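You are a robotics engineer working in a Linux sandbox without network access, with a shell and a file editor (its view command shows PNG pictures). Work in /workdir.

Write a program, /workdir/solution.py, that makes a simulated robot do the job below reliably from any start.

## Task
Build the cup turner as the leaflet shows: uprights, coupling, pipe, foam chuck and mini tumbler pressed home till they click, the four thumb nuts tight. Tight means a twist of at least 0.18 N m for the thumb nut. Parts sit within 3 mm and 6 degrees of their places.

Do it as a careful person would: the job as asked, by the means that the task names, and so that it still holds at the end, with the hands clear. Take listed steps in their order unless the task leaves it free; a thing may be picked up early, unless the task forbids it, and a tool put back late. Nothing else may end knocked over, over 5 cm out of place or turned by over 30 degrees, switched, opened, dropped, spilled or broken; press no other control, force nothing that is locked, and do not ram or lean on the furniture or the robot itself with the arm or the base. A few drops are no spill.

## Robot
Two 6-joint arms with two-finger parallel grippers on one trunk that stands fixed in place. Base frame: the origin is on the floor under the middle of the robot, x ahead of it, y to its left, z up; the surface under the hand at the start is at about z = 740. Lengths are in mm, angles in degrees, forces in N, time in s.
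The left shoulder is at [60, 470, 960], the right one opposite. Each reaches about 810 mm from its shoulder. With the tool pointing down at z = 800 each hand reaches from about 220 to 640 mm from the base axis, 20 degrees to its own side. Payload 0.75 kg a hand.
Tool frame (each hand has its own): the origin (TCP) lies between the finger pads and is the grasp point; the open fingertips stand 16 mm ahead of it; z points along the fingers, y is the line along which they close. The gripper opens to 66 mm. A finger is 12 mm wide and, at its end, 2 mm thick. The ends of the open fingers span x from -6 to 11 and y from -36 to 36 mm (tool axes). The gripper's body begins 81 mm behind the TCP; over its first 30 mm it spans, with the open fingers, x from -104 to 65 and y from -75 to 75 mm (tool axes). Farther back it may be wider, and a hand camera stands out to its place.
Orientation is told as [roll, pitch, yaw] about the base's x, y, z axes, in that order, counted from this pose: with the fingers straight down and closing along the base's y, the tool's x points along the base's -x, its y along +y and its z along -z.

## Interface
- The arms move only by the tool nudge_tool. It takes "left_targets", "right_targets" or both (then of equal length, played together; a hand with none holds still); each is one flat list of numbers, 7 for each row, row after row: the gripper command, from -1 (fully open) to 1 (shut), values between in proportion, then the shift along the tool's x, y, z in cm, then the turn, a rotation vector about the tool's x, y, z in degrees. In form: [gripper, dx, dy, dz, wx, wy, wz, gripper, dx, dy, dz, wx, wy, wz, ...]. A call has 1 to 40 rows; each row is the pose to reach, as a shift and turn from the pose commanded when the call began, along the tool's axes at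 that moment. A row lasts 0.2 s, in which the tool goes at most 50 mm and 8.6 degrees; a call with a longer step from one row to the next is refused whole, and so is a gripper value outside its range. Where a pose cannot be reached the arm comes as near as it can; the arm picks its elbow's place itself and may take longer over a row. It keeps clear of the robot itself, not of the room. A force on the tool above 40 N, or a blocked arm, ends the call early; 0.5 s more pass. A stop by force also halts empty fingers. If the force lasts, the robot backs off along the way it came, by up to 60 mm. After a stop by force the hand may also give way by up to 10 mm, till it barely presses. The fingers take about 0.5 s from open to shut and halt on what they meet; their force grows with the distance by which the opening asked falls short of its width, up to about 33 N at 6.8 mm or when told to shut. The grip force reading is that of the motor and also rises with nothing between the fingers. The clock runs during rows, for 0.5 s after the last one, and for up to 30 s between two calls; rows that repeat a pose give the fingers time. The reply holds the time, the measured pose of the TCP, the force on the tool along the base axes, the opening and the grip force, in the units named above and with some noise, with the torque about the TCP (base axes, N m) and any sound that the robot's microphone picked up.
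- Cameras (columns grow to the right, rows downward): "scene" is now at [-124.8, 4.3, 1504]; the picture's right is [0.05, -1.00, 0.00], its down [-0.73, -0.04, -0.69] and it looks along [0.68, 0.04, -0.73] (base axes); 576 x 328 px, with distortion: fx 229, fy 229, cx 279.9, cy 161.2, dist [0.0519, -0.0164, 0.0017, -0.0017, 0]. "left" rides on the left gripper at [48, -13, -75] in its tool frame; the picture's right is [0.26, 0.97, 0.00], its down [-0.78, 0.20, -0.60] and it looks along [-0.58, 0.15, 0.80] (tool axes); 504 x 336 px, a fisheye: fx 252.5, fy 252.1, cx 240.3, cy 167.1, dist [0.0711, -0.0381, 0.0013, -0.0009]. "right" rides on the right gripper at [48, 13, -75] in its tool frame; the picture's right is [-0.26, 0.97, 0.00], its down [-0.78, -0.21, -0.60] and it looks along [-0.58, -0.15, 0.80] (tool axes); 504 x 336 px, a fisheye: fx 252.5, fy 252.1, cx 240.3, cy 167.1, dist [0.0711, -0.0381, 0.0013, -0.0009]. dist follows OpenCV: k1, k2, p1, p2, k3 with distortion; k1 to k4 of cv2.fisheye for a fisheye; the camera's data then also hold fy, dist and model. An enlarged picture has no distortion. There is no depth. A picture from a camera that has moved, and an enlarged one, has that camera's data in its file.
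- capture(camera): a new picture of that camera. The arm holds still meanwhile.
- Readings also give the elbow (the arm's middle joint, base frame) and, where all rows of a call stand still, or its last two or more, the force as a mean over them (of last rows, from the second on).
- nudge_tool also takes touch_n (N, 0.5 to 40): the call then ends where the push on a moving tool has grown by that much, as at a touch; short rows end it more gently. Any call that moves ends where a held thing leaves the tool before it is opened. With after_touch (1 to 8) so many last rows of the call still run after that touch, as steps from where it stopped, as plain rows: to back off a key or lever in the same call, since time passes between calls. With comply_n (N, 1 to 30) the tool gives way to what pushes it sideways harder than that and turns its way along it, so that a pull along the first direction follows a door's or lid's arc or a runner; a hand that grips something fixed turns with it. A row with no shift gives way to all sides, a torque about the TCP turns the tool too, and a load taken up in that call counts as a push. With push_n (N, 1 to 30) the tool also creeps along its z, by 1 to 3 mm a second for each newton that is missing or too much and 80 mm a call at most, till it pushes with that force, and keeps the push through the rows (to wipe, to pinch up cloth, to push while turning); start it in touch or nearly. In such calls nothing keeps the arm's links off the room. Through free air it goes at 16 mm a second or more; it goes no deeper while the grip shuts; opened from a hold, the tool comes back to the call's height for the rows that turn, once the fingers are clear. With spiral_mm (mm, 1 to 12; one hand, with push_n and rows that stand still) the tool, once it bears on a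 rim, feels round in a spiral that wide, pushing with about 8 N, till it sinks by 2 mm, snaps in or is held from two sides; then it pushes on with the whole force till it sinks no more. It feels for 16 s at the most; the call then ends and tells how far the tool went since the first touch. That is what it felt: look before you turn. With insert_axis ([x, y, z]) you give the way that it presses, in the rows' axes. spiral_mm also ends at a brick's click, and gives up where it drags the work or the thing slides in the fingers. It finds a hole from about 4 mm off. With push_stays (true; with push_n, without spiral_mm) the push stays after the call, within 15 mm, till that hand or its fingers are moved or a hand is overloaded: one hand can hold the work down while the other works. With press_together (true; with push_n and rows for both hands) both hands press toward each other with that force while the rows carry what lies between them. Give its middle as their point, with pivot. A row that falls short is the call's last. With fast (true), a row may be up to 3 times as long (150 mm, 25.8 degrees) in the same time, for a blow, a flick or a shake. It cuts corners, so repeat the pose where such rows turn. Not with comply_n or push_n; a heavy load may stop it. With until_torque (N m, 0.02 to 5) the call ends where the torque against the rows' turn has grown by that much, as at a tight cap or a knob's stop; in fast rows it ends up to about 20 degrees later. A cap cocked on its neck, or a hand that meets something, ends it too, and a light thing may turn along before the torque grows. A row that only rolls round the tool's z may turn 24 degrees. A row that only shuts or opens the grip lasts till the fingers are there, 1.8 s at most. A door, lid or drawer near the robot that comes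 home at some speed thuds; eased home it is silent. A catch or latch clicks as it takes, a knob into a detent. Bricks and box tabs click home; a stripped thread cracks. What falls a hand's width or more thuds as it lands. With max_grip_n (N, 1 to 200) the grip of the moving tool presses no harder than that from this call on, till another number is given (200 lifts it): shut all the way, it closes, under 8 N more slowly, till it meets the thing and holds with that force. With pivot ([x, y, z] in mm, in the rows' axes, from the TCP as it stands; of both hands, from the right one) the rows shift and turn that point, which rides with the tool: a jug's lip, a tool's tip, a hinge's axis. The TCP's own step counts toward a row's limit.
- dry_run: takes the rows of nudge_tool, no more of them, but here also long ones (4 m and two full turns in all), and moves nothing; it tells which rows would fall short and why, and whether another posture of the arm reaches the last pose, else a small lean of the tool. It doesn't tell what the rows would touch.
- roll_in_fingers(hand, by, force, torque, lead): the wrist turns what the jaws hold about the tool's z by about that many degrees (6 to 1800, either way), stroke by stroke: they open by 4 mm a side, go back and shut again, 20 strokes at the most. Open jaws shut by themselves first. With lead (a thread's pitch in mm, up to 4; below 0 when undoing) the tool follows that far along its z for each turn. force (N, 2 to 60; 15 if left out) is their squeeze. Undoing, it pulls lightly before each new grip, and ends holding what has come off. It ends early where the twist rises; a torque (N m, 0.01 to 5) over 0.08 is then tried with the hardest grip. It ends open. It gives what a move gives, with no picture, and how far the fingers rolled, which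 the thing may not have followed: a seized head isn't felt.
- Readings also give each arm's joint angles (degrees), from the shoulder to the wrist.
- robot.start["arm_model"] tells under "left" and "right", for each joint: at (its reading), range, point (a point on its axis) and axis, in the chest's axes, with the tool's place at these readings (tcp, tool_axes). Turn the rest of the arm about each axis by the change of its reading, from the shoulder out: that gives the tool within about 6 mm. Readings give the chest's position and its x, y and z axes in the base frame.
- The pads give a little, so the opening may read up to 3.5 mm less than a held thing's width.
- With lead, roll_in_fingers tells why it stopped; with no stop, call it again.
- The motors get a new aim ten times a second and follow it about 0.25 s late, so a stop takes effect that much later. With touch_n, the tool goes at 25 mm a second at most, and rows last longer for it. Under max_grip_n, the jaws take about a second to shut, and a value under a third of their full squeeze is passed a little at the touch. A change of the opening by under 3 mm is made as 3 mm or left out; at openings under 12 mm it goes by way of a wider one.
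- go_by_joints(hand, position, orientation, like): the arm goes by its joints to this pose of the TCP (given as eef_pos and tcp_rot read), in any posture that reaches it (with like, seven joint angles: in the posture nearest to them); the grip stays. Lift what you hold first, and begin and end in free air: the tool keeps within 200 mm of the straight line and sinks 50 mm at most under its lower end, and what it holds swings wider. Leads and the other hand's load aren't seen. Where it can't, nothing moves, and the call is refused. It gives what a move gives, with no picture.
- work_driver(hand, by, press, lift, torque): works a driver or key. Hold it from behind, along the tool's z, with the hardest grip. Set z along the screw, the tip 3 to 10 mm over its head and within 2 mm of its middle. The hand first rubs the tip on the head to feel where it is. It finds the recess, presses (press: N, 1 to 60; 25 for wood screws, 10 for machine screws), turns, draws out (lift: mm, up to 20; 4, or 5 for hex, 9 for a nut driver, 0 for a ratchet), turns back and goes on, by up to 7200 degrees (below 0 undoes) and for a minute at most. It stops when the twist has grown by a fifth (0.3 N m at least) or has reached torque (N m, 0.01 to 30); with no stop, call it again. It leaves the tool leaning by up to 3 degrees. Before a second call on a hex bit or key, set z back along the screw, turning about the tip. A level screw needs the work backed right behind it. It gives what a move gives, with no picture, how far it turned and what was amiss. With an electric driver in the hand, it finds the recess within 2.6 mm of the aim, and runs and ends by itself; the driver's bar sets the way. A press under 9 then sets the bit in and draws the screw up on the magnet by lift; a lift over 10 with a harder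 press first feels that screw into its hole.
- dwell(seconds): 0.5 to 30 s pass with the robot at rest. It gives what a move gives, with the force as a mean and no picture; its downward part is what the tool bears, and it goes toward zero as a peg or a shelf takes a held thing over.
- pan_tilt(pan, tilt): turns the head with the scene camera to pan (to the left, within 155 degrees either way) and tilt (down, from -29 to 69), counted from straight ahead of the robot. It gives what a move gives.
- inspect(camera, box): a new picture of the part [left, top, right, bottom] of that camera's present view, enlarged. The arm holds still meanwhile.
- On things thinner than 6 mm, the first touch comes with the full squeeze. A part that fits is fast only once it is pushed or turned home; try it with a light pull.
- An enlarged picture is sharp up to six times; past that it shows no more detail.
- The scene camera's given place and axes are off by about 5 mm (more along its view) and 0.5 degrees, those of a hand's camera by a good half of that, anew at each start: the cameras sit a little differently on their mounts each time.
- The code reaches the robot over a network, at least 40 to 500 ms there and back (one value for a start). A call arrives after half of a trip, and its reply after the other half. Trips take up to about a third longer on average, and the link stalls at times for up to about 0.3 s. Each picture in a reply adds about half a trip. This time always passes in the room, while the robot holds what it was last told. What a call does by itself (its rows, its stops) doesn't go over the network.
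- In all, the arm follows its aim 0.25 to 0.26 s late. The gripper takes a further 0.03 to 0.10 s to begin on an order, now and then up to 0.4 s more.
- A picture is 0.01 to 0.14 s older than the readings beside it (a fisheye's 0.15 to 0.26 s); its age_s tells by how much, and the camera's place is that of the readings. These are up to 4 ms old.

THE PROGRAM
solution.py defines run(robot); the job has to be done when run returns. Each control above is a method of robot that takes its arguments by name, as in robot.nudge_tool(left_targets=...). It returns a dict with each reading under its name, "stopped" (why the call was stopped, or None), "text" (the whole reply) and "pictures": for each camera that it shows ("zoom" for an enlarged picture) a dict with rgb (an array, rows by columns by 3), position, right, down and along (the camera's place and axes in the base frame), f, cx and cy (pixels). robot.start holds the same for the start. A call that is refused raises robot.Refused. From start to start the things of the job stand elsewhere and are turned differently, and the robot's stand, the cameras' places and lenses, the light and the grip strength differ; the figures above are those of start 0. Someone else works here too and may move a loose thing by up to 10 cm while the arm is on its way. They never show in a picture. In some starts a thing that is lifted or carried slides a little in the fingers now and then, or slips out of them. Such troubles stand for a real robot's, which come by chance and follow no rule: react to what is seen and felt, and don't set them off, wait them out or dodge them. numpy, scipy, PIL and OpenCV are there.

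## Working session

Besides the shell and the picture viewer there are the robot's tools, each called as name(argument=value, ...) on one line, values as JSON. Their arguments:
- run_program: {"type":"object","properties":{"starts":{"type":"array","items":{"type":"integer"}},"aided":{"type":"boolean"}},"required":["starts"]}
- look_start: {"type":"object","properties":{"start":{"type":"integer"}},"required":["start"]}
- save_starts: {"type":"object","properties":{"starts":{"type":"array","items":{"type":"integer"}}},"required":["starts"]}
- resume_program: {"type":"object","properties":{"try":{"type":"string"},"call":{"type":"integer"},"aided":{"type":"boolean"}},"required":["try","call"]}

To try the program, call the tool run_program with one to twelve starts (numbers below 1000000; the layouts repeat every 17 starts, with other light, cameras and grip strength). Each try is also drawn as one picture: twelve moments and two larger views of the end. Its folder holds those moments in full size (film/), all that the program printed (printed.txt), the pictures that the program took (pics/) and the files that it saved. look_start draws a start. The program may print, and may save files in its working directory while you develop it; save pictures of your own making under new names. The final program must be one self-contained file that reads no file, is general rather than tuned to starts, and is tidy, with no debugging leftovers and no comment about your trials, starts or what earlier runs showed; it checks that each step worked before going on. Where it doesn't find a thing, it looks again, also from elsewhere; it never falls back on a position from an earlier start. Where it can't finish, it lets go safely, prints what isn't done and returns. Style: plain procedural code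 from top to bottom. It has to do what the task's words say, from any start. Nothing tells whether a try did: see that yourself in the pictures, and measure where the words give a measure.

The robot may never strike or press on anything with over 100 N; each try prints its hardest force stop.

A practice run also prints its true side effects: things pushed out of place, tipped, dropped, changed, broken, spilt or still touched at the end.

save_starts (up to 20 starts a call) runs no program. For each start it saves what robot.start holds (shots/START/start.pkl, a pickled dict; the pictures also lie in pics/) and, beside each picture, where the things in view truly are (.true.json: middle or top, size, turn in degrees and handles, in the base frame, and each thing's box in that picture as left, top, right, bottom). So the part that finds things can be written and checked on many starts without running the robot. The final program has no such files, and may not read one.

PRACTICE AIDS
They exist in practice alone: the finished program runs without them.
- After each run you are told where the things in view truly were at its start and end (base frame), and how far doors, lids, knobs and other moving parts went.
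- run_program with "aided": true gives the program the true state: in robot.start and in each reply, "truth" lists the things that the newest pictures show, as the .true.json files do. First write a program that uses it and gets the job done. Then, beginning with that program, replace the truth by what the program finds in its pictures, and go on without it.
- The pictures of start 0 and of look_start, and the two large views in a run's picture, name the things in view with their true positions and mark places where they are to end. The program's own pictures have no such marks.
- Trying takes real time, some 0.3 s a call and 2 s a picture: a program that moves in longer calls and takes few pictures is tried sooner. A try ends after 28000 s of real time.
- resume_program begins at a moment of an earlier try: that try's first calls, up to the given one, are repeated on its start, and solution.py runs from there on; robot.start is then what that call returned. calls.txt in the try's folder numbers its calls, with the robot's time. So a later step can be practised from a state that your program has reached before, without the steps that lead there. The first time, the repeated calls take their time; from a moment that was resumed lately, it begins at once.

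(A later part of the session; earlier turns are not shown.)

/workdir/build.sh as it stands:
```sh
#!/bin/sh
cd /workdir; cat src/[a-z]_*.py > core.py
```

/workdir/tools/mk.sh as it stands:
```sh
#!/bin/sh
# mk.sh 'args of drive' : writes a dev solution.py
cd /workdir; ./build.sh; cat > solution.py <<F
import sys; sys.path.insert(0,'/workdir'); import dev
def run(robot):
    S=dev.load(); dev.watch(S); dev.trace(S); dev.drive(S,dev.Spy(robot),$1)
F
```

```bash
cd /workdir; tools/mk.sh 'last=20'; cat solution.py; (python tools/fake.py 0 2 13 7 8 14 5 11 4 1 3 6 9 10 12 15 16 > /tmp/fake37.txt 2>&1 &) ; sleep 150; cat /tmp/fake37.txt
```

```text
import sys; sys.path.insert(0,'/workdir'); import dev
def run(robot):
    S=dev.load(); dev.watch(S); dev.trace(S); dev.drive(S,dev.Spy(robot),last=20)
0 t 1180 calls 378 pics 98 cpu 80 BASE [300.  82.] | cord peg l[-11, -48] R<30 R>seat30 | cord peg R<30 R>seat30 | thumb nut R<39 R>stop15 L<0 L>seat0 | thumb nut R<0 R>stop0 L<0 L>seat0 | coupling L<0 L>seat0 helpr[90, 52, 22]/0 | pipe R<30 R>seat30 helpl[-125, 0, 138]/45 | thumb nut R<0 R>stop0 L<0 L>seat0 | thumb nut R<0 R>stop0 L<0 L>seat0 | foam chuck R<0 R>seat0 helpl[-125, 0, 138]/0 | tumbler R<0 R>seat0 helpl[-125, 0, 138]/0
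```

run_program(starts=[41,42,43,47], aided=true)

```text
start 41: the program ran to its end; ended at 1860 s after 906 calls; force stops 0; side effects: none; picture: runs/037_start41/film.png
truly, at the start (base frame, mm): turner base middle [527.0, -2.0, 753.0], turned 63.0 degrees; motor clamp middle [529.0, 363.0, 767.0], turned -95.0 degrees; thick washer middle [423.0, 391.0, 760.0], turned 90.0 degrees; thick washer middle [423.0, 337.0, 760.0], turned 90.0 degrees; pipe clamp middle [515.0, 318.0, 760.0], turned -90.0 degrees; thick washer middle [423.0, 283.0, 760.0], turned 90.0 degrees; thick washer middle [423.0, 229.0, 760.0], turned 90.0 degrees; gear motor middle [635.0, 241.0, 777.0], turned 179.0 degrees; drip pan middle [497.0, -300.0, 758.0], turned -90.0 degrees; cord peg middle [497.0, -406.0, 786.0], turned 90.0 degrees; cord peg middle [497.0, -442.0, 786.0], turned 90.0 degrees; motor upright middle [641.0, 524.0, 756.0], turned -130.0 degrees; thumb nut middle [402.0, -237.0, 757.0], turned -40.0 degrees; thumb nut middle [442.0, -320.0, 759.0], turned -162.0 degrees; pipe upright middle [635.0, 318.0, 816.0], turned -90.0 degrees; thumb nut middle [398.0, -372.0, 757.0], turned 3.0 degrees
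truly, at the end (base frame, mm): turner base middle [420.0, -53.0, 753.0], turned -90.0 degrees; motor clamp middle [419.0, 71.0, 859.0], turned -91.0 degrees; thick washer middle [460.0, 71.0, 879.0], turned 105.0 degrees; thick washer middle [381.0, 72.0, 879.0], turned 74.0 degrees; pipe clamp middle [420.0, -45.0, 852.0], turned -91.0 degrees; thick washer middle [459.0, -46.0, 865.0], turned 22.0 degrees; thick washer middle [380.0, -45.0, 865.0], turned 92.0 degrees; gear motor middle [420.0, 62.0, 840.0], turned 179.0 degrees; drip pan middle [420.0, -140.0, 770.0], turned 89.0 degrees; cord peg middle [468.0, 12.0, 781.0], turned -104.0 degrees; cord peg middle [372.0, 13.0, 781.0], turned 177.0 degrees; motor upright middle [420.0, 72.0, 820.0], turned -91.0 degrees; thumb nut middle [460.0, 71.0, 888.0], turned 33.0 degrees; thumb nut middle [380.0, 72.0, 888.0], turned -86.0 degrees; pipe upright middle [420.0, -45.0, 813.0], turned -90.0 degrees; thumb nut middle [460.0, -46.0, 876.0], turned 52.0 degrees
[124 252s] Setback: the drip pan is not where it was.
[731 1482s] Setback: the base is not where it was.
END 906 1860.0 owed 0 real 2900 cpu 338

start 42: the program ran to its end; ended at 1682 s after 789 calls; force stops 0; side effects: none; picture: runs/037_start42/film.png
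truly, at the start (base frame, mm): turner base middle [483.0, 56.0, 753.0], turned -151.0 degrees; motor clamp middle [439.0, 528.0, 764.0], turned 140.0 degrees; thick washer middle [373.0, 491.0, 760.0], turned 90.0 degrees; thick washer middle [373.0, 437.0, 760.0], turned 90.0 degrees; pipe clamp middle [454.0, 434.0, 760.0], turned 104.0 degrees; thick washer middle [373.0, 383.0, 760.0], turned 90.0 degrees; thick washer middle [373.0, 329.0, 760.0], turned 90.0 degrees; gear motor middle [585.0, 341.0, 777.0], turned 1.0 degrees; drip pan middle [455.0, -212.0, 758.0], turned -90.0 degrees; cord peg middle [456.0, -318.0, 786.0], turned 90.0 degrees; cord peg middle [456.0, -354.0, 786.0], turned 90.0 degrees; motor upright middle [578.0, 612.0, 756.0], turned 88.0 degrees; thumb nut middle [343.0, -192.0, 749.0], turned 31.0 degrees; thumb nut middle [361.0, -247.0, 757.0], turned 134.0 degrees; pipe upright middle [585.0, 418.0, 816.0], turned -90.0 degrees; thumb nut middle [392.0, -302.0, 759.0], turned -89.0 degrees
truly, at the end (base frame, mm): turner base middle [354.0, 39.0, 753.0], turned -92.0 degrees; motor clamp middle [359.0, 164.0, 859.0], turned 88.0 degrees; thick washer middle [398.0, 163.0, 879.0], turned 88.0 degrees; thick washer middle [319.0, 166.0, 879.0], turned 90.0 degrees; pipe clamp middle [354.0, 48.0, 852.0], turned 88.0 degrees; thick washer middle [393.0, 46.0, 865.0], turned 118.0 degrees; thick washer middle [315.0, 49.0, 865.0], turned 8.0 degrees; gear motor middle [358.0, 155.0, 841.0], turned -3.0 degrees; drip pan middle [352.0, -47.0, 770.0], turned -92.0 degrees; cord peg middle [404.0, 103.0, 781.0], turned 178.0 degrees; cord peg middle [309.0, 107.0, 781.0], turned 103.0 degrees; motor upright middle [358.0, 164.0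, 820.0], turned 88.0 degrees; thumb nut middle [398.0, 163.0, 888.0], turned 93.0 degrees; thumb nut middle [318.0, 166.0, 888.0], turned -27.0 degrees; pipe upright middle [354.0, 47.0, 813.0], turned -92.0 degrees; thumb nut middle [394.0, 46.0, 874.0], turned -151.0 degrees
END 789 1681.8 owed 0 real 2598 cpu 304

start 43: the program ran to its end; ended at 1399 s after 700 calls; force stops 0; side effects: kit nut is still touched; picture: runs/037_start43/film.png
truly, at the start (base frame, mm): turner base middle [481.0, 89.0, 753.0], turned -15.0 degrees; motor clamp middle [428.0, 477.0, 764.0], turned -29.0 degrees; thick washer middle [323.0, 441.0, 760.0], turned 90.0 degrees; thick washer middle [323.0, 387.0, 760.0], turned 90.0 degrees; pipe clamp middle [415.0, 368.0, 760.0], turned -90.0 degrees; thick washer middle [323.0, 333.0, 760.0], turned 90.0 degrees; thick washer middle [323.0, 279.0, 760.0], turned 90.0 degrees; gear motor middle [535.0, 291.0, 777.0], turned 179.0 degrees; drip pan middle [424.0, -253.0, 758.0], turned -94.0 degrees; cord peg middle [416.0, -359.0, 786.0], turned 86.0 degrees; cord peg middle [414.0, -394.0, 786.0], turned 86.0 degrees; motor upright middle [535.0, 440.0, 823.0], turned -90.0 degrees; thumb nut middle [317.0, -182.0, 751.0], turned -63.0 degrees; thumb nut middle [313.0, -269.0, 753.0], turned 61.0 degrees; pipe upright middle [535.0, 368.0, 816.0], turned -90.0 degrees; thumb nut middle [303.0, -352.0, 754.0], turned -15.0 degrees
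truly, at the end (base frame, mm): turner base middle [306.0, 41.0, 753.0], turned -93.0 degrees; motor clamp middle [312.0, 166.0, 859.0], turned -93.0 degrees; thick washer middle [352.0, 163.0, 879.0], turned 85.0 degrees; thick washer middle [274.0, 168.0, 879.0], turned 68.0 degrees; pipe clamp middle [307.0, 50.0, 853.0], turned -93.0 degrees; thick washer middle [347.0, 49.0, 865.0], turned 102.0 degrees; thick washer middle [267.0, 53.0, 866.0], turned 103.0 degrees; gear motor middle [312.0, 156.0, 840.0], turned -4.0 degrees; drip pan middle [301.0, -44.0, 770.0], turned -93.0 degrees; cord peg middle [358.0, 104.0, 781.0], turned 162.0 degrees; cord peg middle [261.0, 110.0, 781.0], turned -137.0 degrees; motor upright middle [313.0, 166.0, 820.0], turned -93.0 degrees; thumb nut middle [317.0, -182.0, 751.0], turned -63.0 degrees; thumb nut middle [347.0, 50.0, 894.0], turned 116.0 degrees; pipe upright middle [307.0, 50.0, 814.0], turned -93.0 degrees; thumb nut middle [273.0, 168.0, 888.0], turned -153.0 degrees
[111 229s] Setback: the cord peg did not go in.
[124 247s] Setback: the cord peg did not go in.
[528 1073s] Setback: the washer has slid in the fingers.
[630 1295s] Setback: something is in the hand's way.
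[656 1328s] Setback: the thumb nut has slid in the fingers.
[669 1346s] Setback: the thumb nut has slid in the fingers.
[698 1397s] Setback: the thumb nut did not go in.
[698 1397s] FAILED seat 16 thumb nut it failed 4 times
[700 1399s] Traceback (most recent call last):
  File "/workdir/dev.py", line 103, in drive
    try: S.persist(S.next_step,S.SEATS[k:],tries=4)
         ~~~~~~~~~^^^^^^^^^^^^^^^^^^^^^^^^^^^^^^^^^
  File "/workdir/runs/037_start43/core_used.py", line 2206, in persist
    raise Setback(f"it failed {tries} times")
core.Setback: it failed 4 times

During handling of the above exception, another exception occurred:

Traceback (most recent call last):
  File "/workdir/dev.py", line 108, in drive
    for h in S.HANDS: step(h)
                      ~~~~^^^
  File "/workdir/runs/037_start43/core_used.py", line 1710, in put_away
    raise Setback(f"there is no place to put the {thing['kind']}")
core.Setback: there is no place to put the thumb nut

END 700 1399.3 owed 1 real 2235 cpu 294

start 47: the program ran to its end; ended at 2006 s after 916 calls; force stops 0; side effects: kit nut on the floor; picture: runs/037_start47/film.png
truly, at the start (base frame, mm): turner base middle [591.0, 186.0, 753.0], turned 148.0 degrees; motor clamp middle [576.0, 550.0, 767.0], turned -40.0 degrees; thick washer middle [473.0, 487.0, 760.0], turned 90.0 degrees; pipe clamp middle [565.0, 468.0, 760.0], turned -90.0 degrees; thick washer middle [473.0, 433.0, 760.0], turned 90.0 degrees; thick washer middle [473.0, 379.0, 760.0], turned 90.0 degrees; gear motor middle [685.0, 391.0, 777.0], turned 179.0 degrees; drip pan middle [550.0, -158.0, 758.0], turned -90.0 degrees; cord peg middle [551.0, -264.0, 786.0], turned 90.0 degrees; cord peg middle [551.0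, -300.0, 786.0], turned 90.0 degrees; motor upright middle [685.0, 540.0, 823.0], turned -90.0 degrees; thumb nut middle [473.0, -58.0, 748.0], turned 154.0 degrees; thumb nut middle [410.0, -157.0, 748.0], turned 0.0 degrees; pipe upright middle [685.0, 468.0, 816.0], turned -90.0 degrees; thumb nut middle [481.0, -236.0, 762.0], turned 90.0 degrees; thumb nut middle [460.0, -286.0, 757.0], turned 151.0 degrees
truly, at the end (base frame, mm): turner base middle [471.0, 99.0, 753.0], turned -89.0 degrees; motor clamp middle [468.0, 225.0, 859.0], turned -89.0 degrees; thick washer middle [429.0, 223.0, 879.0], turned 90.0 degrees; pipe clamp middle [471.0, 107.0, 852.0], turned -89.0 degrees; thick washer middle [510.0, 107.0, 865.0], turned 106.0 degrees; thick washer middle [431.0, 106.0, 865.0], turned 95.0 degrees; gear motor middle [468.0, 215.0, 840.0], turned -179.0 degrees; drip pan middle [472.0, 13.0, 770.0], turned 91.0 degrees; cord peg middle [517.0, 167.0, 781.0], turned -148.0 degrees; cord peg middle [422.0, 165.0, 781.0], turned -160.0 degrees; motor upright middle [468.0, 224.0, 820.0], turned -89.0 degrees; thumb nut middle [508.0, 225.0, 888.0], turned 155.0 degrees; thumb nut middle [580.0, -343.0, 8.0], turned -29.0 degrees; pipe upright middle [470.0, 107.0, 813.0], turned -89.0 degrees; thumb nut middle [510.0, 108.0, 874.0], turned -177.0 degrees; thumb nut middle [428.0, 224.0, 888.0], turned -85.0 degrees
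[736 1580s] Setback: the thumb nut did not go in.
[748 1599s] Setback: the base is not where it was.
[781 1690s] Setback: the thumb nut is not where it was.
[810 1771s] Setback: no grip on the thumb nut leads to its place.
[810 1771s] FAILED seat 17 thumb nut it failed 4 times
[812 1784s] Setback: no grip on the foam chuck leads to its place.
END 916 2005.7 owed 0 real 3037 cpu 462
```

View /workdir/runs/037_start41/film.png

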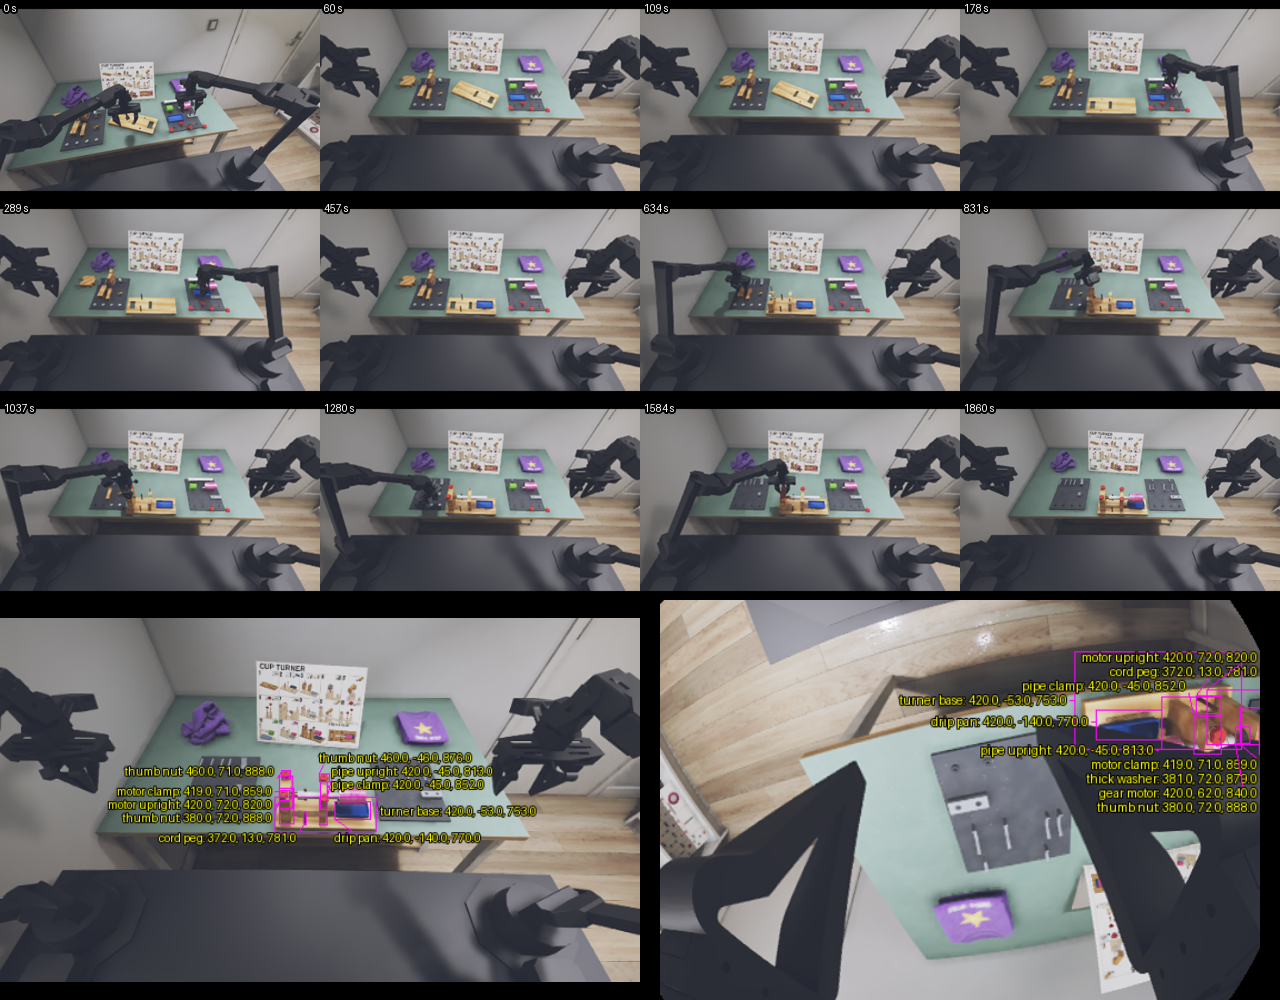

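```bash
cd /workdir; cat /tmp/fake37.txt | cut -c1-700; ls runs/037_start41 | grep -v state_; grep -n "SEAT 16" -A95 runs/037_start41/log.txt | cut -c1-200 | grep -v "settle\|base+"
```

```text
0 t 1180 calls 378 pics 98 cpu 80 BASE [300.  82.] | cord peg l[-11, -48] R<30 R>seat30 | cord peg R<30 R>seat30 | thumb nut R<39 R>stop15 L<0 L>seat0 | thumb nut R<0 R>stop0 L<0 L>seat0 | coupling L<0 L>seat0 helpr[90, 52, 22]/0 | pipe R<30 R>seat30 helpl[-125, 0, 138]/45 | thumb nut R<0 R>stop0 L<0 L>seat0 | thumb nut R<0 R>stop0 L<0 L>seat0 | foam chuck R<0 R>seat0 helpl[-125, 0, 138]/0 | tumbler R<0 R>seat0 helpl[-125, 0, 138]/0
2 t 1146 calls 366 pics 96 cpu 71 BASE [301.  52.] | cord peg l[-5, 48] R<30 R>seat30 | cord peg R<15 R>seat15 | thumb nut R<0 R>stop0 L<0 L>seat0 | thumb nut R<0 R>stop0 L<0 L>seat0 | coupling L<0 L>seat0 helpr[90, 52, 22]/0 | pipe R<21 R>seat21 helpl[-151, 52, 22]/45 | thumb nut R<0 R>stop0 L<0 L>seat0 | foam chuck R<0 R>seat0 helpl[-125, 0, 138]/0 | tumbler R<0 R>seat0 helpl[-125, 0, 138]/0
13 t 1435 calls 461 pics 116 cpu 150 BASE [462. 118.] | cord peg l[-11, -48] R<0 R>air90 L<air90 L>seat0 | cord peg R<0 R>air90 L<air90 L>seat0 | drip pan R<30 R>seat30 | motor upright L<30 L>stop30 L<0 L>seat0 | pipe upright L<15 L>seat15 | motor L<30 L>seat0 | thumb nut R<15 R>stop15 L<0 L>seat0 | thumb nut R<0 R>air90 L<air77 L>stop15 L<0 L>seat0 | coupling L<0 L>seat0 helpr[152, -52, 22]/0 | pipe ASIDE tumbler [ 461. -380.  767.] R<41 R>air33 L<air15 L>seat0 helpr[152, -52, 22]/0 | thumb nut R<15 R>stop15 L<15 L>stop15 L<0 L>seat0 | thumb nut R<15 R>stop15 L<15 L>stop15 L<0 L>seat0 | foam chuck R<33 R>stop30 R<15 R>seat21 helpl[-125, 0, 138]/0 | tumbler R<21 R>seat21 helpl[-125, 0, 138]/
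7 t 1298 calls 413 pics 108 cpu 54 BASE [412.  22.] | cord peg r[-122, -48] r[-5, -48] R<45 R>seat45 | cord peg R<30 R>seat30 | motor upright L<0 L>stop0 L<45 L>stop45 L<0 L>seat0 | pipe upright L<15 L>seat15 | motor L<15 L>seat0 | thumb nut R<15 R>stop15 L<15 L>stop15 L<0 L>seat0 | thumb nut R<15 R>stop15 L<15 L>stop15 L<0 L>seat0 | coupling L<0 L>seat0 helpr[90, 52, 22]/0 | pipe R<33 R>seat30 helpl[-125, 0, 138]/45 | washer L<15 L>seat15 | washer L<15 L>seat15 | BASE [412. -68.] | thumb nut l[-125, -3] R<0 R>seat0 | foam chuck R<0 R>seat0 helpl[-125, 0, 138]/0 | tumbler R<0 R>seat0 helpl[-125, 0, 138]/0
8 t 1279 calls 410 pics 105 cpu 68 BASE [362.  52.] | cord peg l[-5, -48] R<30 R>seat30 | cord peg R<30 R>seat30 | motor upright L<30 L>stop60 L<0 L>seat0 | thumb nut R<0 R>stop0 L<0 L>seat0 | thumb nut R<0 R>stop0 L<0 L>seat0 | coupling L<0 L>seat0 helpr[90, 52, 22]/0 | pipe R<33 R>seat30 helpl[-125, 0, 138]/45 | thumb nut R<15 R>stop15 L<15 L>stop15 L<0 L>seat0 | thumb nut R<15 R>stop15 L<15 L>stop15 L<0 L>seat0 | foam chuck R<0 R>seat0 helpl[-125, 0, 138]/0 | tumbler R<0 R>seat0 helpl[-125, 0, 138]/0
14 t 1205 calls 383 pics 100 cpu 88 BASE [362. -38.] | cord peg r[-5, -48] R<15 R>seat15 | motor upright L<45 L>seat45 | pipe upright L<15 L>seat15 | motor L<15 L>seat0 | thumb nut R<0 R>stop0 L<45 L>stop45 L<0 L>seat0 | thumb nut R<0 R>stop0 L<45 L>stop45 L<0 L>seat0 | coupling L<0 L>seat0 helpr[90, 52, 22]/0 | pipe R<15 R>seat15 helpl[-151, 52, 22]/45 | pipe clamp L<30 L>stop60 L<45 L>seat45 | washer L<15 L>seat15 | foam chuck R<0 R>seat0 helpl[-125, 0, 138]/0 | tumbler R<0 R>seat0 helpl[-125, 0, 138]/0
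5 t 1234 calls 395 pics 102 cpu 106 BASE [412. 100.] | cord peg l[-11, -48] R<0 R>air90 L<air90 L>seat0 | cord peg R<45 R>seat45 | drip pan R<15 R>seat15 | pipe upright L<15 L>seat15 | motor L<15 L>seat0 | thumb nut R<15 R>stop15 L<0 L>seat0 | thumb nut R<15 R>stop15 L<0 L>seat0 | coupling L<0 L>seat0 helpr[90, 52, 22]/15 | pipe R<33 R>air33 L<air15 L>seat0 helpr[152, -52, 22]/0 | thumb nut R<0 R>stop0 L<0 L>seat0 | thumb nut R<0 R>stop0 L<0 L>seat0 | foam chuck R<15 R>seat15 helpl[-125, 0, 138]/0 | tumbler R<15 R>seat15 helpl[-125, 0, 138]/0
11 t 1236 calls 395 pics 102 cpu 104 BASE [412. 100.] | cord peg l[-11, -48] R<0 R>air90 L<air90 L>seat0 | cord peg R<45 R>seat45 | drip pan R<15 R>seat15 | pipe upright L<15 L>seat15 | motor L<15 L>seat0 | thumb nut R<15 R>stop15 L<0 L>seat0 | thumb nut R<15 R>stop15 L<0 L>seat0 | coupling L<0 L>seat0 helpr[90, 52, 22]/15 | pipe R<33 R>air33 L<air15 L>seat0 helpr[152, -52, 22]/0 | thumb nut R<0 R>stop0 L<0 L>seat0 | thumb nut R<0 R>stop0 L<0 L>seat0 | foam chuck R<15 R>seat15 helpl[-125, 0, 138]/0 | tumbler R<15 R>seat15 helpl[-125, 0, 138]/0
4 t 1270 calls 404 pics 104 cpu 76 BASE [358.  34.] | cord peg r[-151, 1] r[-5, -48] R<30 R>seat30 | cord peg R<15 R>seat15 | motor L<15 L>seat0 | thumb nut R<0 R>stop0 L<0 L>stop0 L<0 L>seat0 | thumb nut R<0 R>stop0 L<0 L>stop0 L<0 L>seat0 | coupling L<0 L>seat0 helpr[90, 52, 22]/0 | pipe R<21 R>seat21 helpl[-151, -52, 22]/45 | washer L<15 L>seat15 | thumb nut R<15 R>stop15 L<15 L>stop15 L<0 L>seat0 | foam chuck R<0 R>seat0 helpl[-125, 0, 138]/0 | tumbler R<0 R>seat0 helpl[-125, 0, 138]/0
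1 t 1146 calls 366 pics 96 cpu 58 BASE [312.  52.] | cord peg l[-5, 48] R<30 R>seat30 | cord peg R<15 R>seat15 | thumb nut R<0 R>stop0 L<0 L>seat0 | thumb nut R<0 R>stop0 L<0 L>seat0 | coupling L<0 L>seat0 helpr[90, 52, 22]/0 | pipe R<21 R>seat21 helpl[-151, 52, 22]/45 | thumb nut R<0 R>stop0 L<0 L>seat0 | foam chuck R<0 R>seat0 helpl[-125, 0, 138]/0 | tumbler R<0 R>seat0 helpl[-125, 0, 138]/0
3 t 1239 calls 396 pics 102 cpu 104 BASE [312.  28.] | cord peg l[-5, 48] R<30 R>seat30 | cord peg R<15 R>seat15 | thumb nut R<9 R>stop45 L<30 L>stop30 L<0 L>seat0 | thumb nut R<0 R>stop0 L<30 L>stop30 L<0 L>seat0 | coupling L<0 L>seat0 helpr[90, 52, 22]/0 | pipe R<21 R>seat21 helpl[-151, 52, 22]/30 | thumb nut R<45 R>stop24 L<24 L>stop45 L<0 L>seat0 | foam chuck R<0 R>seat0 helpl[-125, 0, 138]/0 | tumbler R<0 R>seat0 helpl[-125, 0, 138]/0
6 t 1173 calls 374 pics 98 cpu 68 BASE [312.  10.] | cord peg l[-5, -48] R<15 R>seat15 | cord peg R<15 R>seat15 | thumb nut R<0 R>stop0 L<30 L>stop30 L<0 L>seat0 | thumb nut R<0 R>stop0 L<30 L>stop30 L<0 L>seat0 | coupling L<0 L>seat0 helpr[90, 52, 22]/0 | pipe R<21 R>seat15 helpl[-151, 52, 22]/30 | foam chuck R<0 R>seat0 helpl[-125, 0, 138]/0 | tumbler R<0 R>seat0 helpl[-125, 0, 138]/0
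9 t 1186 calls 376 pics 98 cpu 98 BASE [312.  22.] | cord peg l[-5, 48] R<15 R>seat15 | cord peg R<15 R>seat15 | thumb nut R<39 R>stop15 L<0 L>seat0 | thumb nut R<0 R>stop0 L<0 L>seat0 | coupling L<0 L>seat0 helpr[90, 52, 22]/0 | pipe R<21 R>seat21 helpl[-151, 52, 22]/45 | thumb nut R<45 R>stop24 L<24 L>stop45 L<0 L>seat0 | foam chuck R<0 R>seat0 helpl[-125, 0, 138]/0 | tumbler R<0 R>seat0 helpl[-125, 0, 138]/0
10 t 1188 calls 378 pics 98 cpu 76 BASE [312.  76.] | cord peg l[-5, -48] R<30 R>seat30 | cord peg R<30 R>seat30 | thumb nut R<41 R>stop15 L<0 L>seat0 | thumb nut R<0 R>stop0 L<0 L>seat0 | coupling L<0 L>seat0 helpr[90, 52, 22]/0 | pipe R<33 R>seat30 helpl[-125, 0, 138]/45 | thumb nut R<0 R>stop0 L<0 L>seat0 | thumb nut R<0 R>stop0 L<0 L>seat0 | foam chuck R<0 R>seat0 helpl[-125, 0, 138]/0 | tumbler R<0 R>seat0 helpl[-125, 0, 138]/0
12 t 1236 calls 398 pics 102 cpu 95 BASE [362.  46.] | cord peg l[-11, -48] R<30 R>seat30 | cord peg R<15 R>seat15 | motor L<15 L>seat0 | thumb nut R<31 R>stop30 L<0 L>seat0 | thumb nut R<0 R>stop0 L<0 L>seat0 | coupling L<0 L>seat0 helpr[90, 52, 22]/0 | pipe R<33 R>seat30 helpl[-125, 0, 138]/45 | thumb nut R<15 R>stop15 L<15 L>stop15 L<0 L>seat0 | thumb nut R<15 R>stop15 L<15 L>stop15 L<0 L>seat0 | foam chuck R<0 R>seat0 helpl[-125, 0, 138]/0 | tumbler R<0 R>seat0 helpl[-125, 0, 138]/0
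15 t 1174 calls 373 pics 98 cpu 87 BASE [312.  52.] | cord peg l[-11, -48] R<30 R>seat30 | cord peg R<15 R>seat15 | thumb nut R<0 R>stop0 L<0 L>seat0 | thumb nut R<0 R>air90 L<air77 L>stop15 L<0 L>seat0 | coupling L<0 L>seat0 helpr[90, 52, 22]/0 | pipe R<21 R>seat21 helpl[-151, 52, 22]/45 | thumb nut R<0 R>stop0 L<0 L>seat0 | foam chuck R<0 R>seat0 helpl[-125, 0, 138]/0 | tumbler R<0 R>seat0 helpl[-125, 0, 138]/0
16 t 1228 calls 396 pics 102 cpu 90 BASE [362.  28.] | cord peg l[-11, -48] R<30 R>seat30 | cord peg R<15 R>seat15 | motor L<15 L>seat0 | thumb nut R<41 R>stop15 L<0 L>stop0 L<0 L>seat0 | thumb nut R<0 R>stop0 L<15 L>stop15 L<0 L>seat0 | coupling L<0 L>seat0 helpr[90, 52, 22]/0 | pipe R<21 R>seat21 helpl[-151, -52, 22]/45 | washer L<15 L>seat15 | thumb nut R<15 R>stop15 L<15 L>stop15 L<0 L>seat0 | foam chuck R<0 R>seat0 helpl[-125, 0, 138]/0 | tumbler R<0 R>seat0 helpl[-125, 0, 138]/0
__pycache__
calls.txt
core_used.py
film
film.png
log.txt
ov
pics
printed.txt
solution.py
684:[672 1346s] === SEAT 16 thumb nut
685-[672 1346s] station [420.  -74.  739.2] base [418.1  15.  739.2] -92
689-[678 1357s]   shut tcp [423.8 139.1 884.3] F [-1.4  0.7 -1. ] M [-0.1, -0.26, 0.08] w 30.8 g 31.3
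691-[684 1366s] station [420.  -74.  739.2] base [422.  -66.  739.2] -90
695-[689 1380s]   shut tcp [417.4  58.5 884.7] F [ 2.8 -3.   2. ] M [0.11, 0.24, 0.01] w 30.8 g 30.8
697-[695 1387s] station [420.  -74.  739.2] base [422.9 -67.8 739.2] -90
698-[695 1387s] PLAN thumb nut right w 27 firm here tcp [ 391.  -377.7  766.7] z [-0.01, -0.0, -1.0] x [-0.84, -0.54, 0.01] 0.5s
699-[698 1398s]   #283 thumb nut right sc 0.71 su 0 [-0.2  1.7  0.4 -0.1 -0.5  0.2] TRUE ([398.0, -372.0, 757.0], 3.0, 0) [ 390.7 -376.1  756.1] 0.6s
700-[698 1398s]   #284 search thumb nut right sc 0.71 su 0 ov 0.78 [ 390.8 -376.1  756. ] up [0.0, -0.0, 1.0] 9.0s
703-[703 1416s]   shut tcp [ 391.3 -375.3  767.6] F [-0.   0.3 -0.1] M [-0.02, -0.1, 0.03] w 26.1 g 31.0
704-[704 1418s] PLAN thumb nut right w 27 firm seat tcp [463.6 -59.4 891.3] z [0.0, 0.0, -1.0] x [-0.87, -0.5, -0.0] 0.7s
706-[706 1422s]   #286 thumb nut right sc 0.67 su 0 [ 0.2 -0.  -0.1  0.2 -0.2  0.1] TRUE ([467.0, -55.0, 906.0], 1.0, 0) [464.9 -59.2 906.4] 0.3s
707-[706 1422s]   held seen True [ 0.7 -0.1  0.6 -0.1  0.  -0.1]
710-[709 1427s]   #288 thumb nut right sc 0.69 su 0 [ 0.   0.  -0.1  0.  -0.1 -0. ] TRUE ([466.0, -53.0, 890.0], 1.0, 1) [463.4 -56.8 889.9] 0.3s
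711-[709 1427s]   held seen True [ 0.6 -0.1  0.6 -0.1 -0.1 -0.1]
712-[710 1429s]   push n2 f0 miss [ 0.5 -0.7 -2.  -0.1 -0.2 -0.1] tcp [464.4 -57.6 894.5] F [ 9.5  9.3 -0.2]
713-[711 1431s]   push n2 f0 miss [ 0.4 -0.7  1.6 -0.1 -0.  -0. ] tcp [464.4 -57.6 891.1] F [-1.  -3.5  5.3]
714-[712 1432s]   work_in left 4.9 tcp [464.4 -57.8 891.3] F [-0.4 -1.3 -2.1] M [0.1, -0.24, 0.0] w 26.1 g 31.1
715-[713 1433s]   roll 20 False j5 35.2 dq -0.3 twist -0.03 w 26.1 [464.7 -58.1 891.2]
716-[714 1436s]   roll 115 False j5 150.0 dq -0.3 twist -0.03 w 26.1 [464.1 -60.  890.6]
717-[716 1443s]   roll 299 False j5 148.7 dq -0.4 twist -0.06 w 26.1 [464.8 -57.5 894.2]
718-[718 1451s]   roll 301 False j5 149.2 dq -0.4 twist -0.04 w 26.1 [463.9 -59.1 888.6]
719-[720 1459s]   roll 300 False j5 148.9 dq -0.6 twist -0.07 w 26.1 [465.  -58.2 887. ]
720-[722 1467s]   roll 299 False j5 148.6 dq -0.4 twist -0.04 w 26.1 [463.9 -57.8 889. ]
721-[724 1473s]   >> nudge_tool stopped in row 4 (right hand): the torque grew by the amount asked; the commanded pose is now the measured one ['stopped in row 4 (right hand): the torque grew by the a
722-[724 1473s]   roll 300 True j5 -111.7 dq 0.0 twist 0.04 w 24.2 [461.9 -59.9 879.9]
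723-[725 1474s]   roll 10 False j5 -103.1 dq -1.5 twist -0.14 w 24.2 [460.5 -60.5 879.2]
724-[726 1476s]   roll 10 False j5 -93.7 dq -2.0 twist -0.23 w 24.2 [459.  -58.7 880. ]
725-[727 1477s]   roll 10 False j5 -84.0 dq -2.1 twist -0.23 w 25.0 [459.  -60.8 879. ]
726-[728 1479s]   roll 10 False j5 -75.1 dq -3.1 twist -0.50 w 25.4 [460.4 -61.5 879.2]
729-[731 1482s] PRINT Setback: the base is not where it was.
730-[735 1490s]   #291 left tray scene sc 0.93 su 4 [-0.7  1.1 -0.3 -0.1  0.1 -0.2] 0.3s
731-[736 1490s]   #292 right tray scene sc 0.89 su 2 [-1.3 -0.5 -0.2  0.1  0.1 -0.1] 0.4s
732-[740 1490s]   #293 search base scene sc 0.43 su 1 ov 0.18 [417.6 -55.6 818.6] up [0.0, -0.0, 1.0] 3.2s
733-[741 1490s]   #294 search base scene sc 0.43 su 1 ov 0.18 [417.3 -55.6 818.9] up [0.0, -0.0, 1.0] 3.2s
734-[744 1503s]   #295 search base right sc 0.09 su 0 ov 0.10 [323.8   9.1 817.4] up [-0.0, 0.0, 1.0] 3.6s
735-[748 1514s]   #296 search base left sc 0.09 su 0 ov 0.23 [425.1 -67.5 817.6] up [0.0, -0.0, 1.0] 3.4s
736-[752 1525s]   #297 search base right sc 0.23 su 1 ov 0.18 [414.6 -66.7 816.8] up [-0.0, -0.0, 1.0] 3.0s
737-[756 1536s]   #298 search base left sc 0.06 su 0 ov 0.00 [677.  300.6 818.8] up [0.0, -0.0, 1.0] 3.8s
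738-[760 1550s]   #299 search base right sc 0.14 su 1 ov 0.11 [411.1 -78.4 817.8] up [0.0, 0.0, 1.0] 3.3s
740-[763 1562s]   #301 thumb nut right sc 0.76 su 1 [ 0.   0.   1.8  0.3  0.1 -8.1] TRUE ([463.0, -55.0, 876.0], 35.0, 0) [459.3 -59.5 875.3] 0.5s
741-[763 1562s]   look_in_seat True 0.76 [ 0.   0.1  0.   0.3  0.  -8.1]
742-[763 1562s] SAVED 17 real 2289 cpu 302 {'real_nudge_tool': 1597, 'n_nudge_tool': 590, 'real_pan_tilt': 1, 'n_pan_tilt': 1, 'real_capture': 1, 'n_capture': 1, 'real_inspect': 233, 'n_inspect': 171}
743-[763 1562s] === SEAT 17 thumb nut
744-[763 1562s] station [420.  -68.  739.2] base [418.4 -55.2 739.2] -108
748-[772 1580s]   shut tcp [458.5  60.9 885.4] F [-0.5  1.  -0.8] M [0.02, 0.11, -0.07] w 30.8 g 30.9
750-[778 1589s] station [417.6 -63.8 739.2] base [417.6 -63.8 739.2] -92
751-[778 1589s] PLAN thumb nut right w 27 firm here tcp [ 387.7 -482.4  758.7] z [0.0, 0.2, -0.98] x [0.05, -0.98, -0.2] 0.7s
752-[781 1598s]   #304 thumb nut right sc 0.74 su 0 [-0.9  2.2  0.8  0.  -0.7 -0. ] TRUE ([462.0, -51.0, 876.0], 51.0, 0) [ 386.8 -478.   748.6] 0.4s
753-[781 1598s]   #305 search thumb nut right sc 0.75 su 0 ov 0.77 [ 386.8 -478.   748.6] up [0.2, -0.03, 0.98] 6.9s
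756-[787 1614s]   shut tcp [ 386.4 -480.5  758.8] F [ 1.5 -0.2 -0.4] M [0.08, 0.11, 0.08] w 26.1 g 31.0
757-[788 1616s] PLAN thumb nut right w 27 firm seat tcp [378.5 -55.  890.4] z [-0.0, 0.0, -1.0] x [0.85, -0.53, -0.0] 0.7s
759-[790 1622s]   #307 thumb nut right sc 0.48 su 4 [-0.1  0.5  0.4 -1.3  0.4 -0.2] TRUE ([462.0, -51.0, 876.0], 51.0, 0) [377.4 -58.7 904.9] 0.4s
760-[790 1622s]   #308 thumb nut right sc 0.49 su 4 [-0.1  0.4  0.5 -1.4  0.4 -0.2] TRUE ([462.0, -51.0, 876.0], 51.0, 0) [377.4 -58.7 905. ] 0.6s
761-[790 1622s]   held seen True [-1.2 -0.6 -1.  -1.3  0.4  0.2]
764-[795 1629s]   #310 thumb nut right sc 0.55 su 2 [ 0.  -0.2  0.3 -0.8  0.5  0.2] TRUE ([462.0, -51.0, 876.0], 51.0, 0) [377.7 -51.9 889.1] 0.3s
765-[795 1629s]   #311 thumb nut right sc 0.56 su 2 [ 0.  -0.2  0.3 -0.8  0.5  0.3] TRUE ([462.0, -51.0, 876.0], 51.0, 0) [377.7 -51.9 889.2] 0.4s
766-[795 1629s]   held seen True [-1.1 -0.6 -1.2 -2.2  0.4 -0.1]
767-[796 1632s]   push n2 f0 miss [ 1.4  3.7  3.9  0.5 -0.1  0. ] tcp [379.5 -49.7 897.8] F [ 5.1  6.6 -0.1]
768-[797 1635s]   push n13 f4 miss [-0.6  0.1 -5.6 -0.5  0.6  0.1] tcp [377.7 -52.9 891.2] F [-2.5 -4.5  0.5]
769-[798 1636s]   push n1 f4 miss [-0.7 -0.1  0.7 -0.2 -0.  -0.1] tcp [377.4 -53.3 889.4] F [2.7 4.8 3.2]
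770-[799 1638s]   work_in left 5.6 tcp [377.2 -53.3 889.4] F [-0.1 -0.4 -3.5] M [-0.03, 0.01, -0.02] w 26.1 g 30.5
771-[800 1639s]   roll 20 False j5 -75.9 dq -0.4 twist -0.04 w 26.1 [377.3 -53.2 889.4]
772-[801 1642s]   roll 226 False j5 149.4 dq -1.0 twist -0.03 w 26.1 [377.8 -53.4 889.8]
773-[803 1651s]   roll 299 False j5 148.7 dq -0.6 twist -0.03 w 26.1 [377.4 -51.5 891.5]
774-[805 1660s]   roll 300 False j5 148.5 dq -0.8 twist -0.04 w 26.1 [377.1 -52.4 891.5]
775-[807 1671s]   roll 300 False j5 148.8 dq -0.5 twist -0.04 w 26.1 [374.6 -50.4 891. ]
776-[809 1680s]   roll 300 False j5 148.2 dq -1.1 twist -0.04 w 26.1 [375.9 -50.9 892.3]
777-[811 1690s]   roll 300 False j5 148.8 dq -0.6 twist -0.03 w 26.1 [374.8 -49.9 892.3]
778-[813 1701s]   roll 300 False j5 148.8 dq -0.4 twist -0.06 w 26.1 [374.8 -49.2 893.6]
779-[815 1708s]   >> nudge_tool stopped in row 9 (right hand): the torque grew by the amount asked; the commanded pose is now the measured one ['stopped in row 9 (right hand): the torque grew by the a
```

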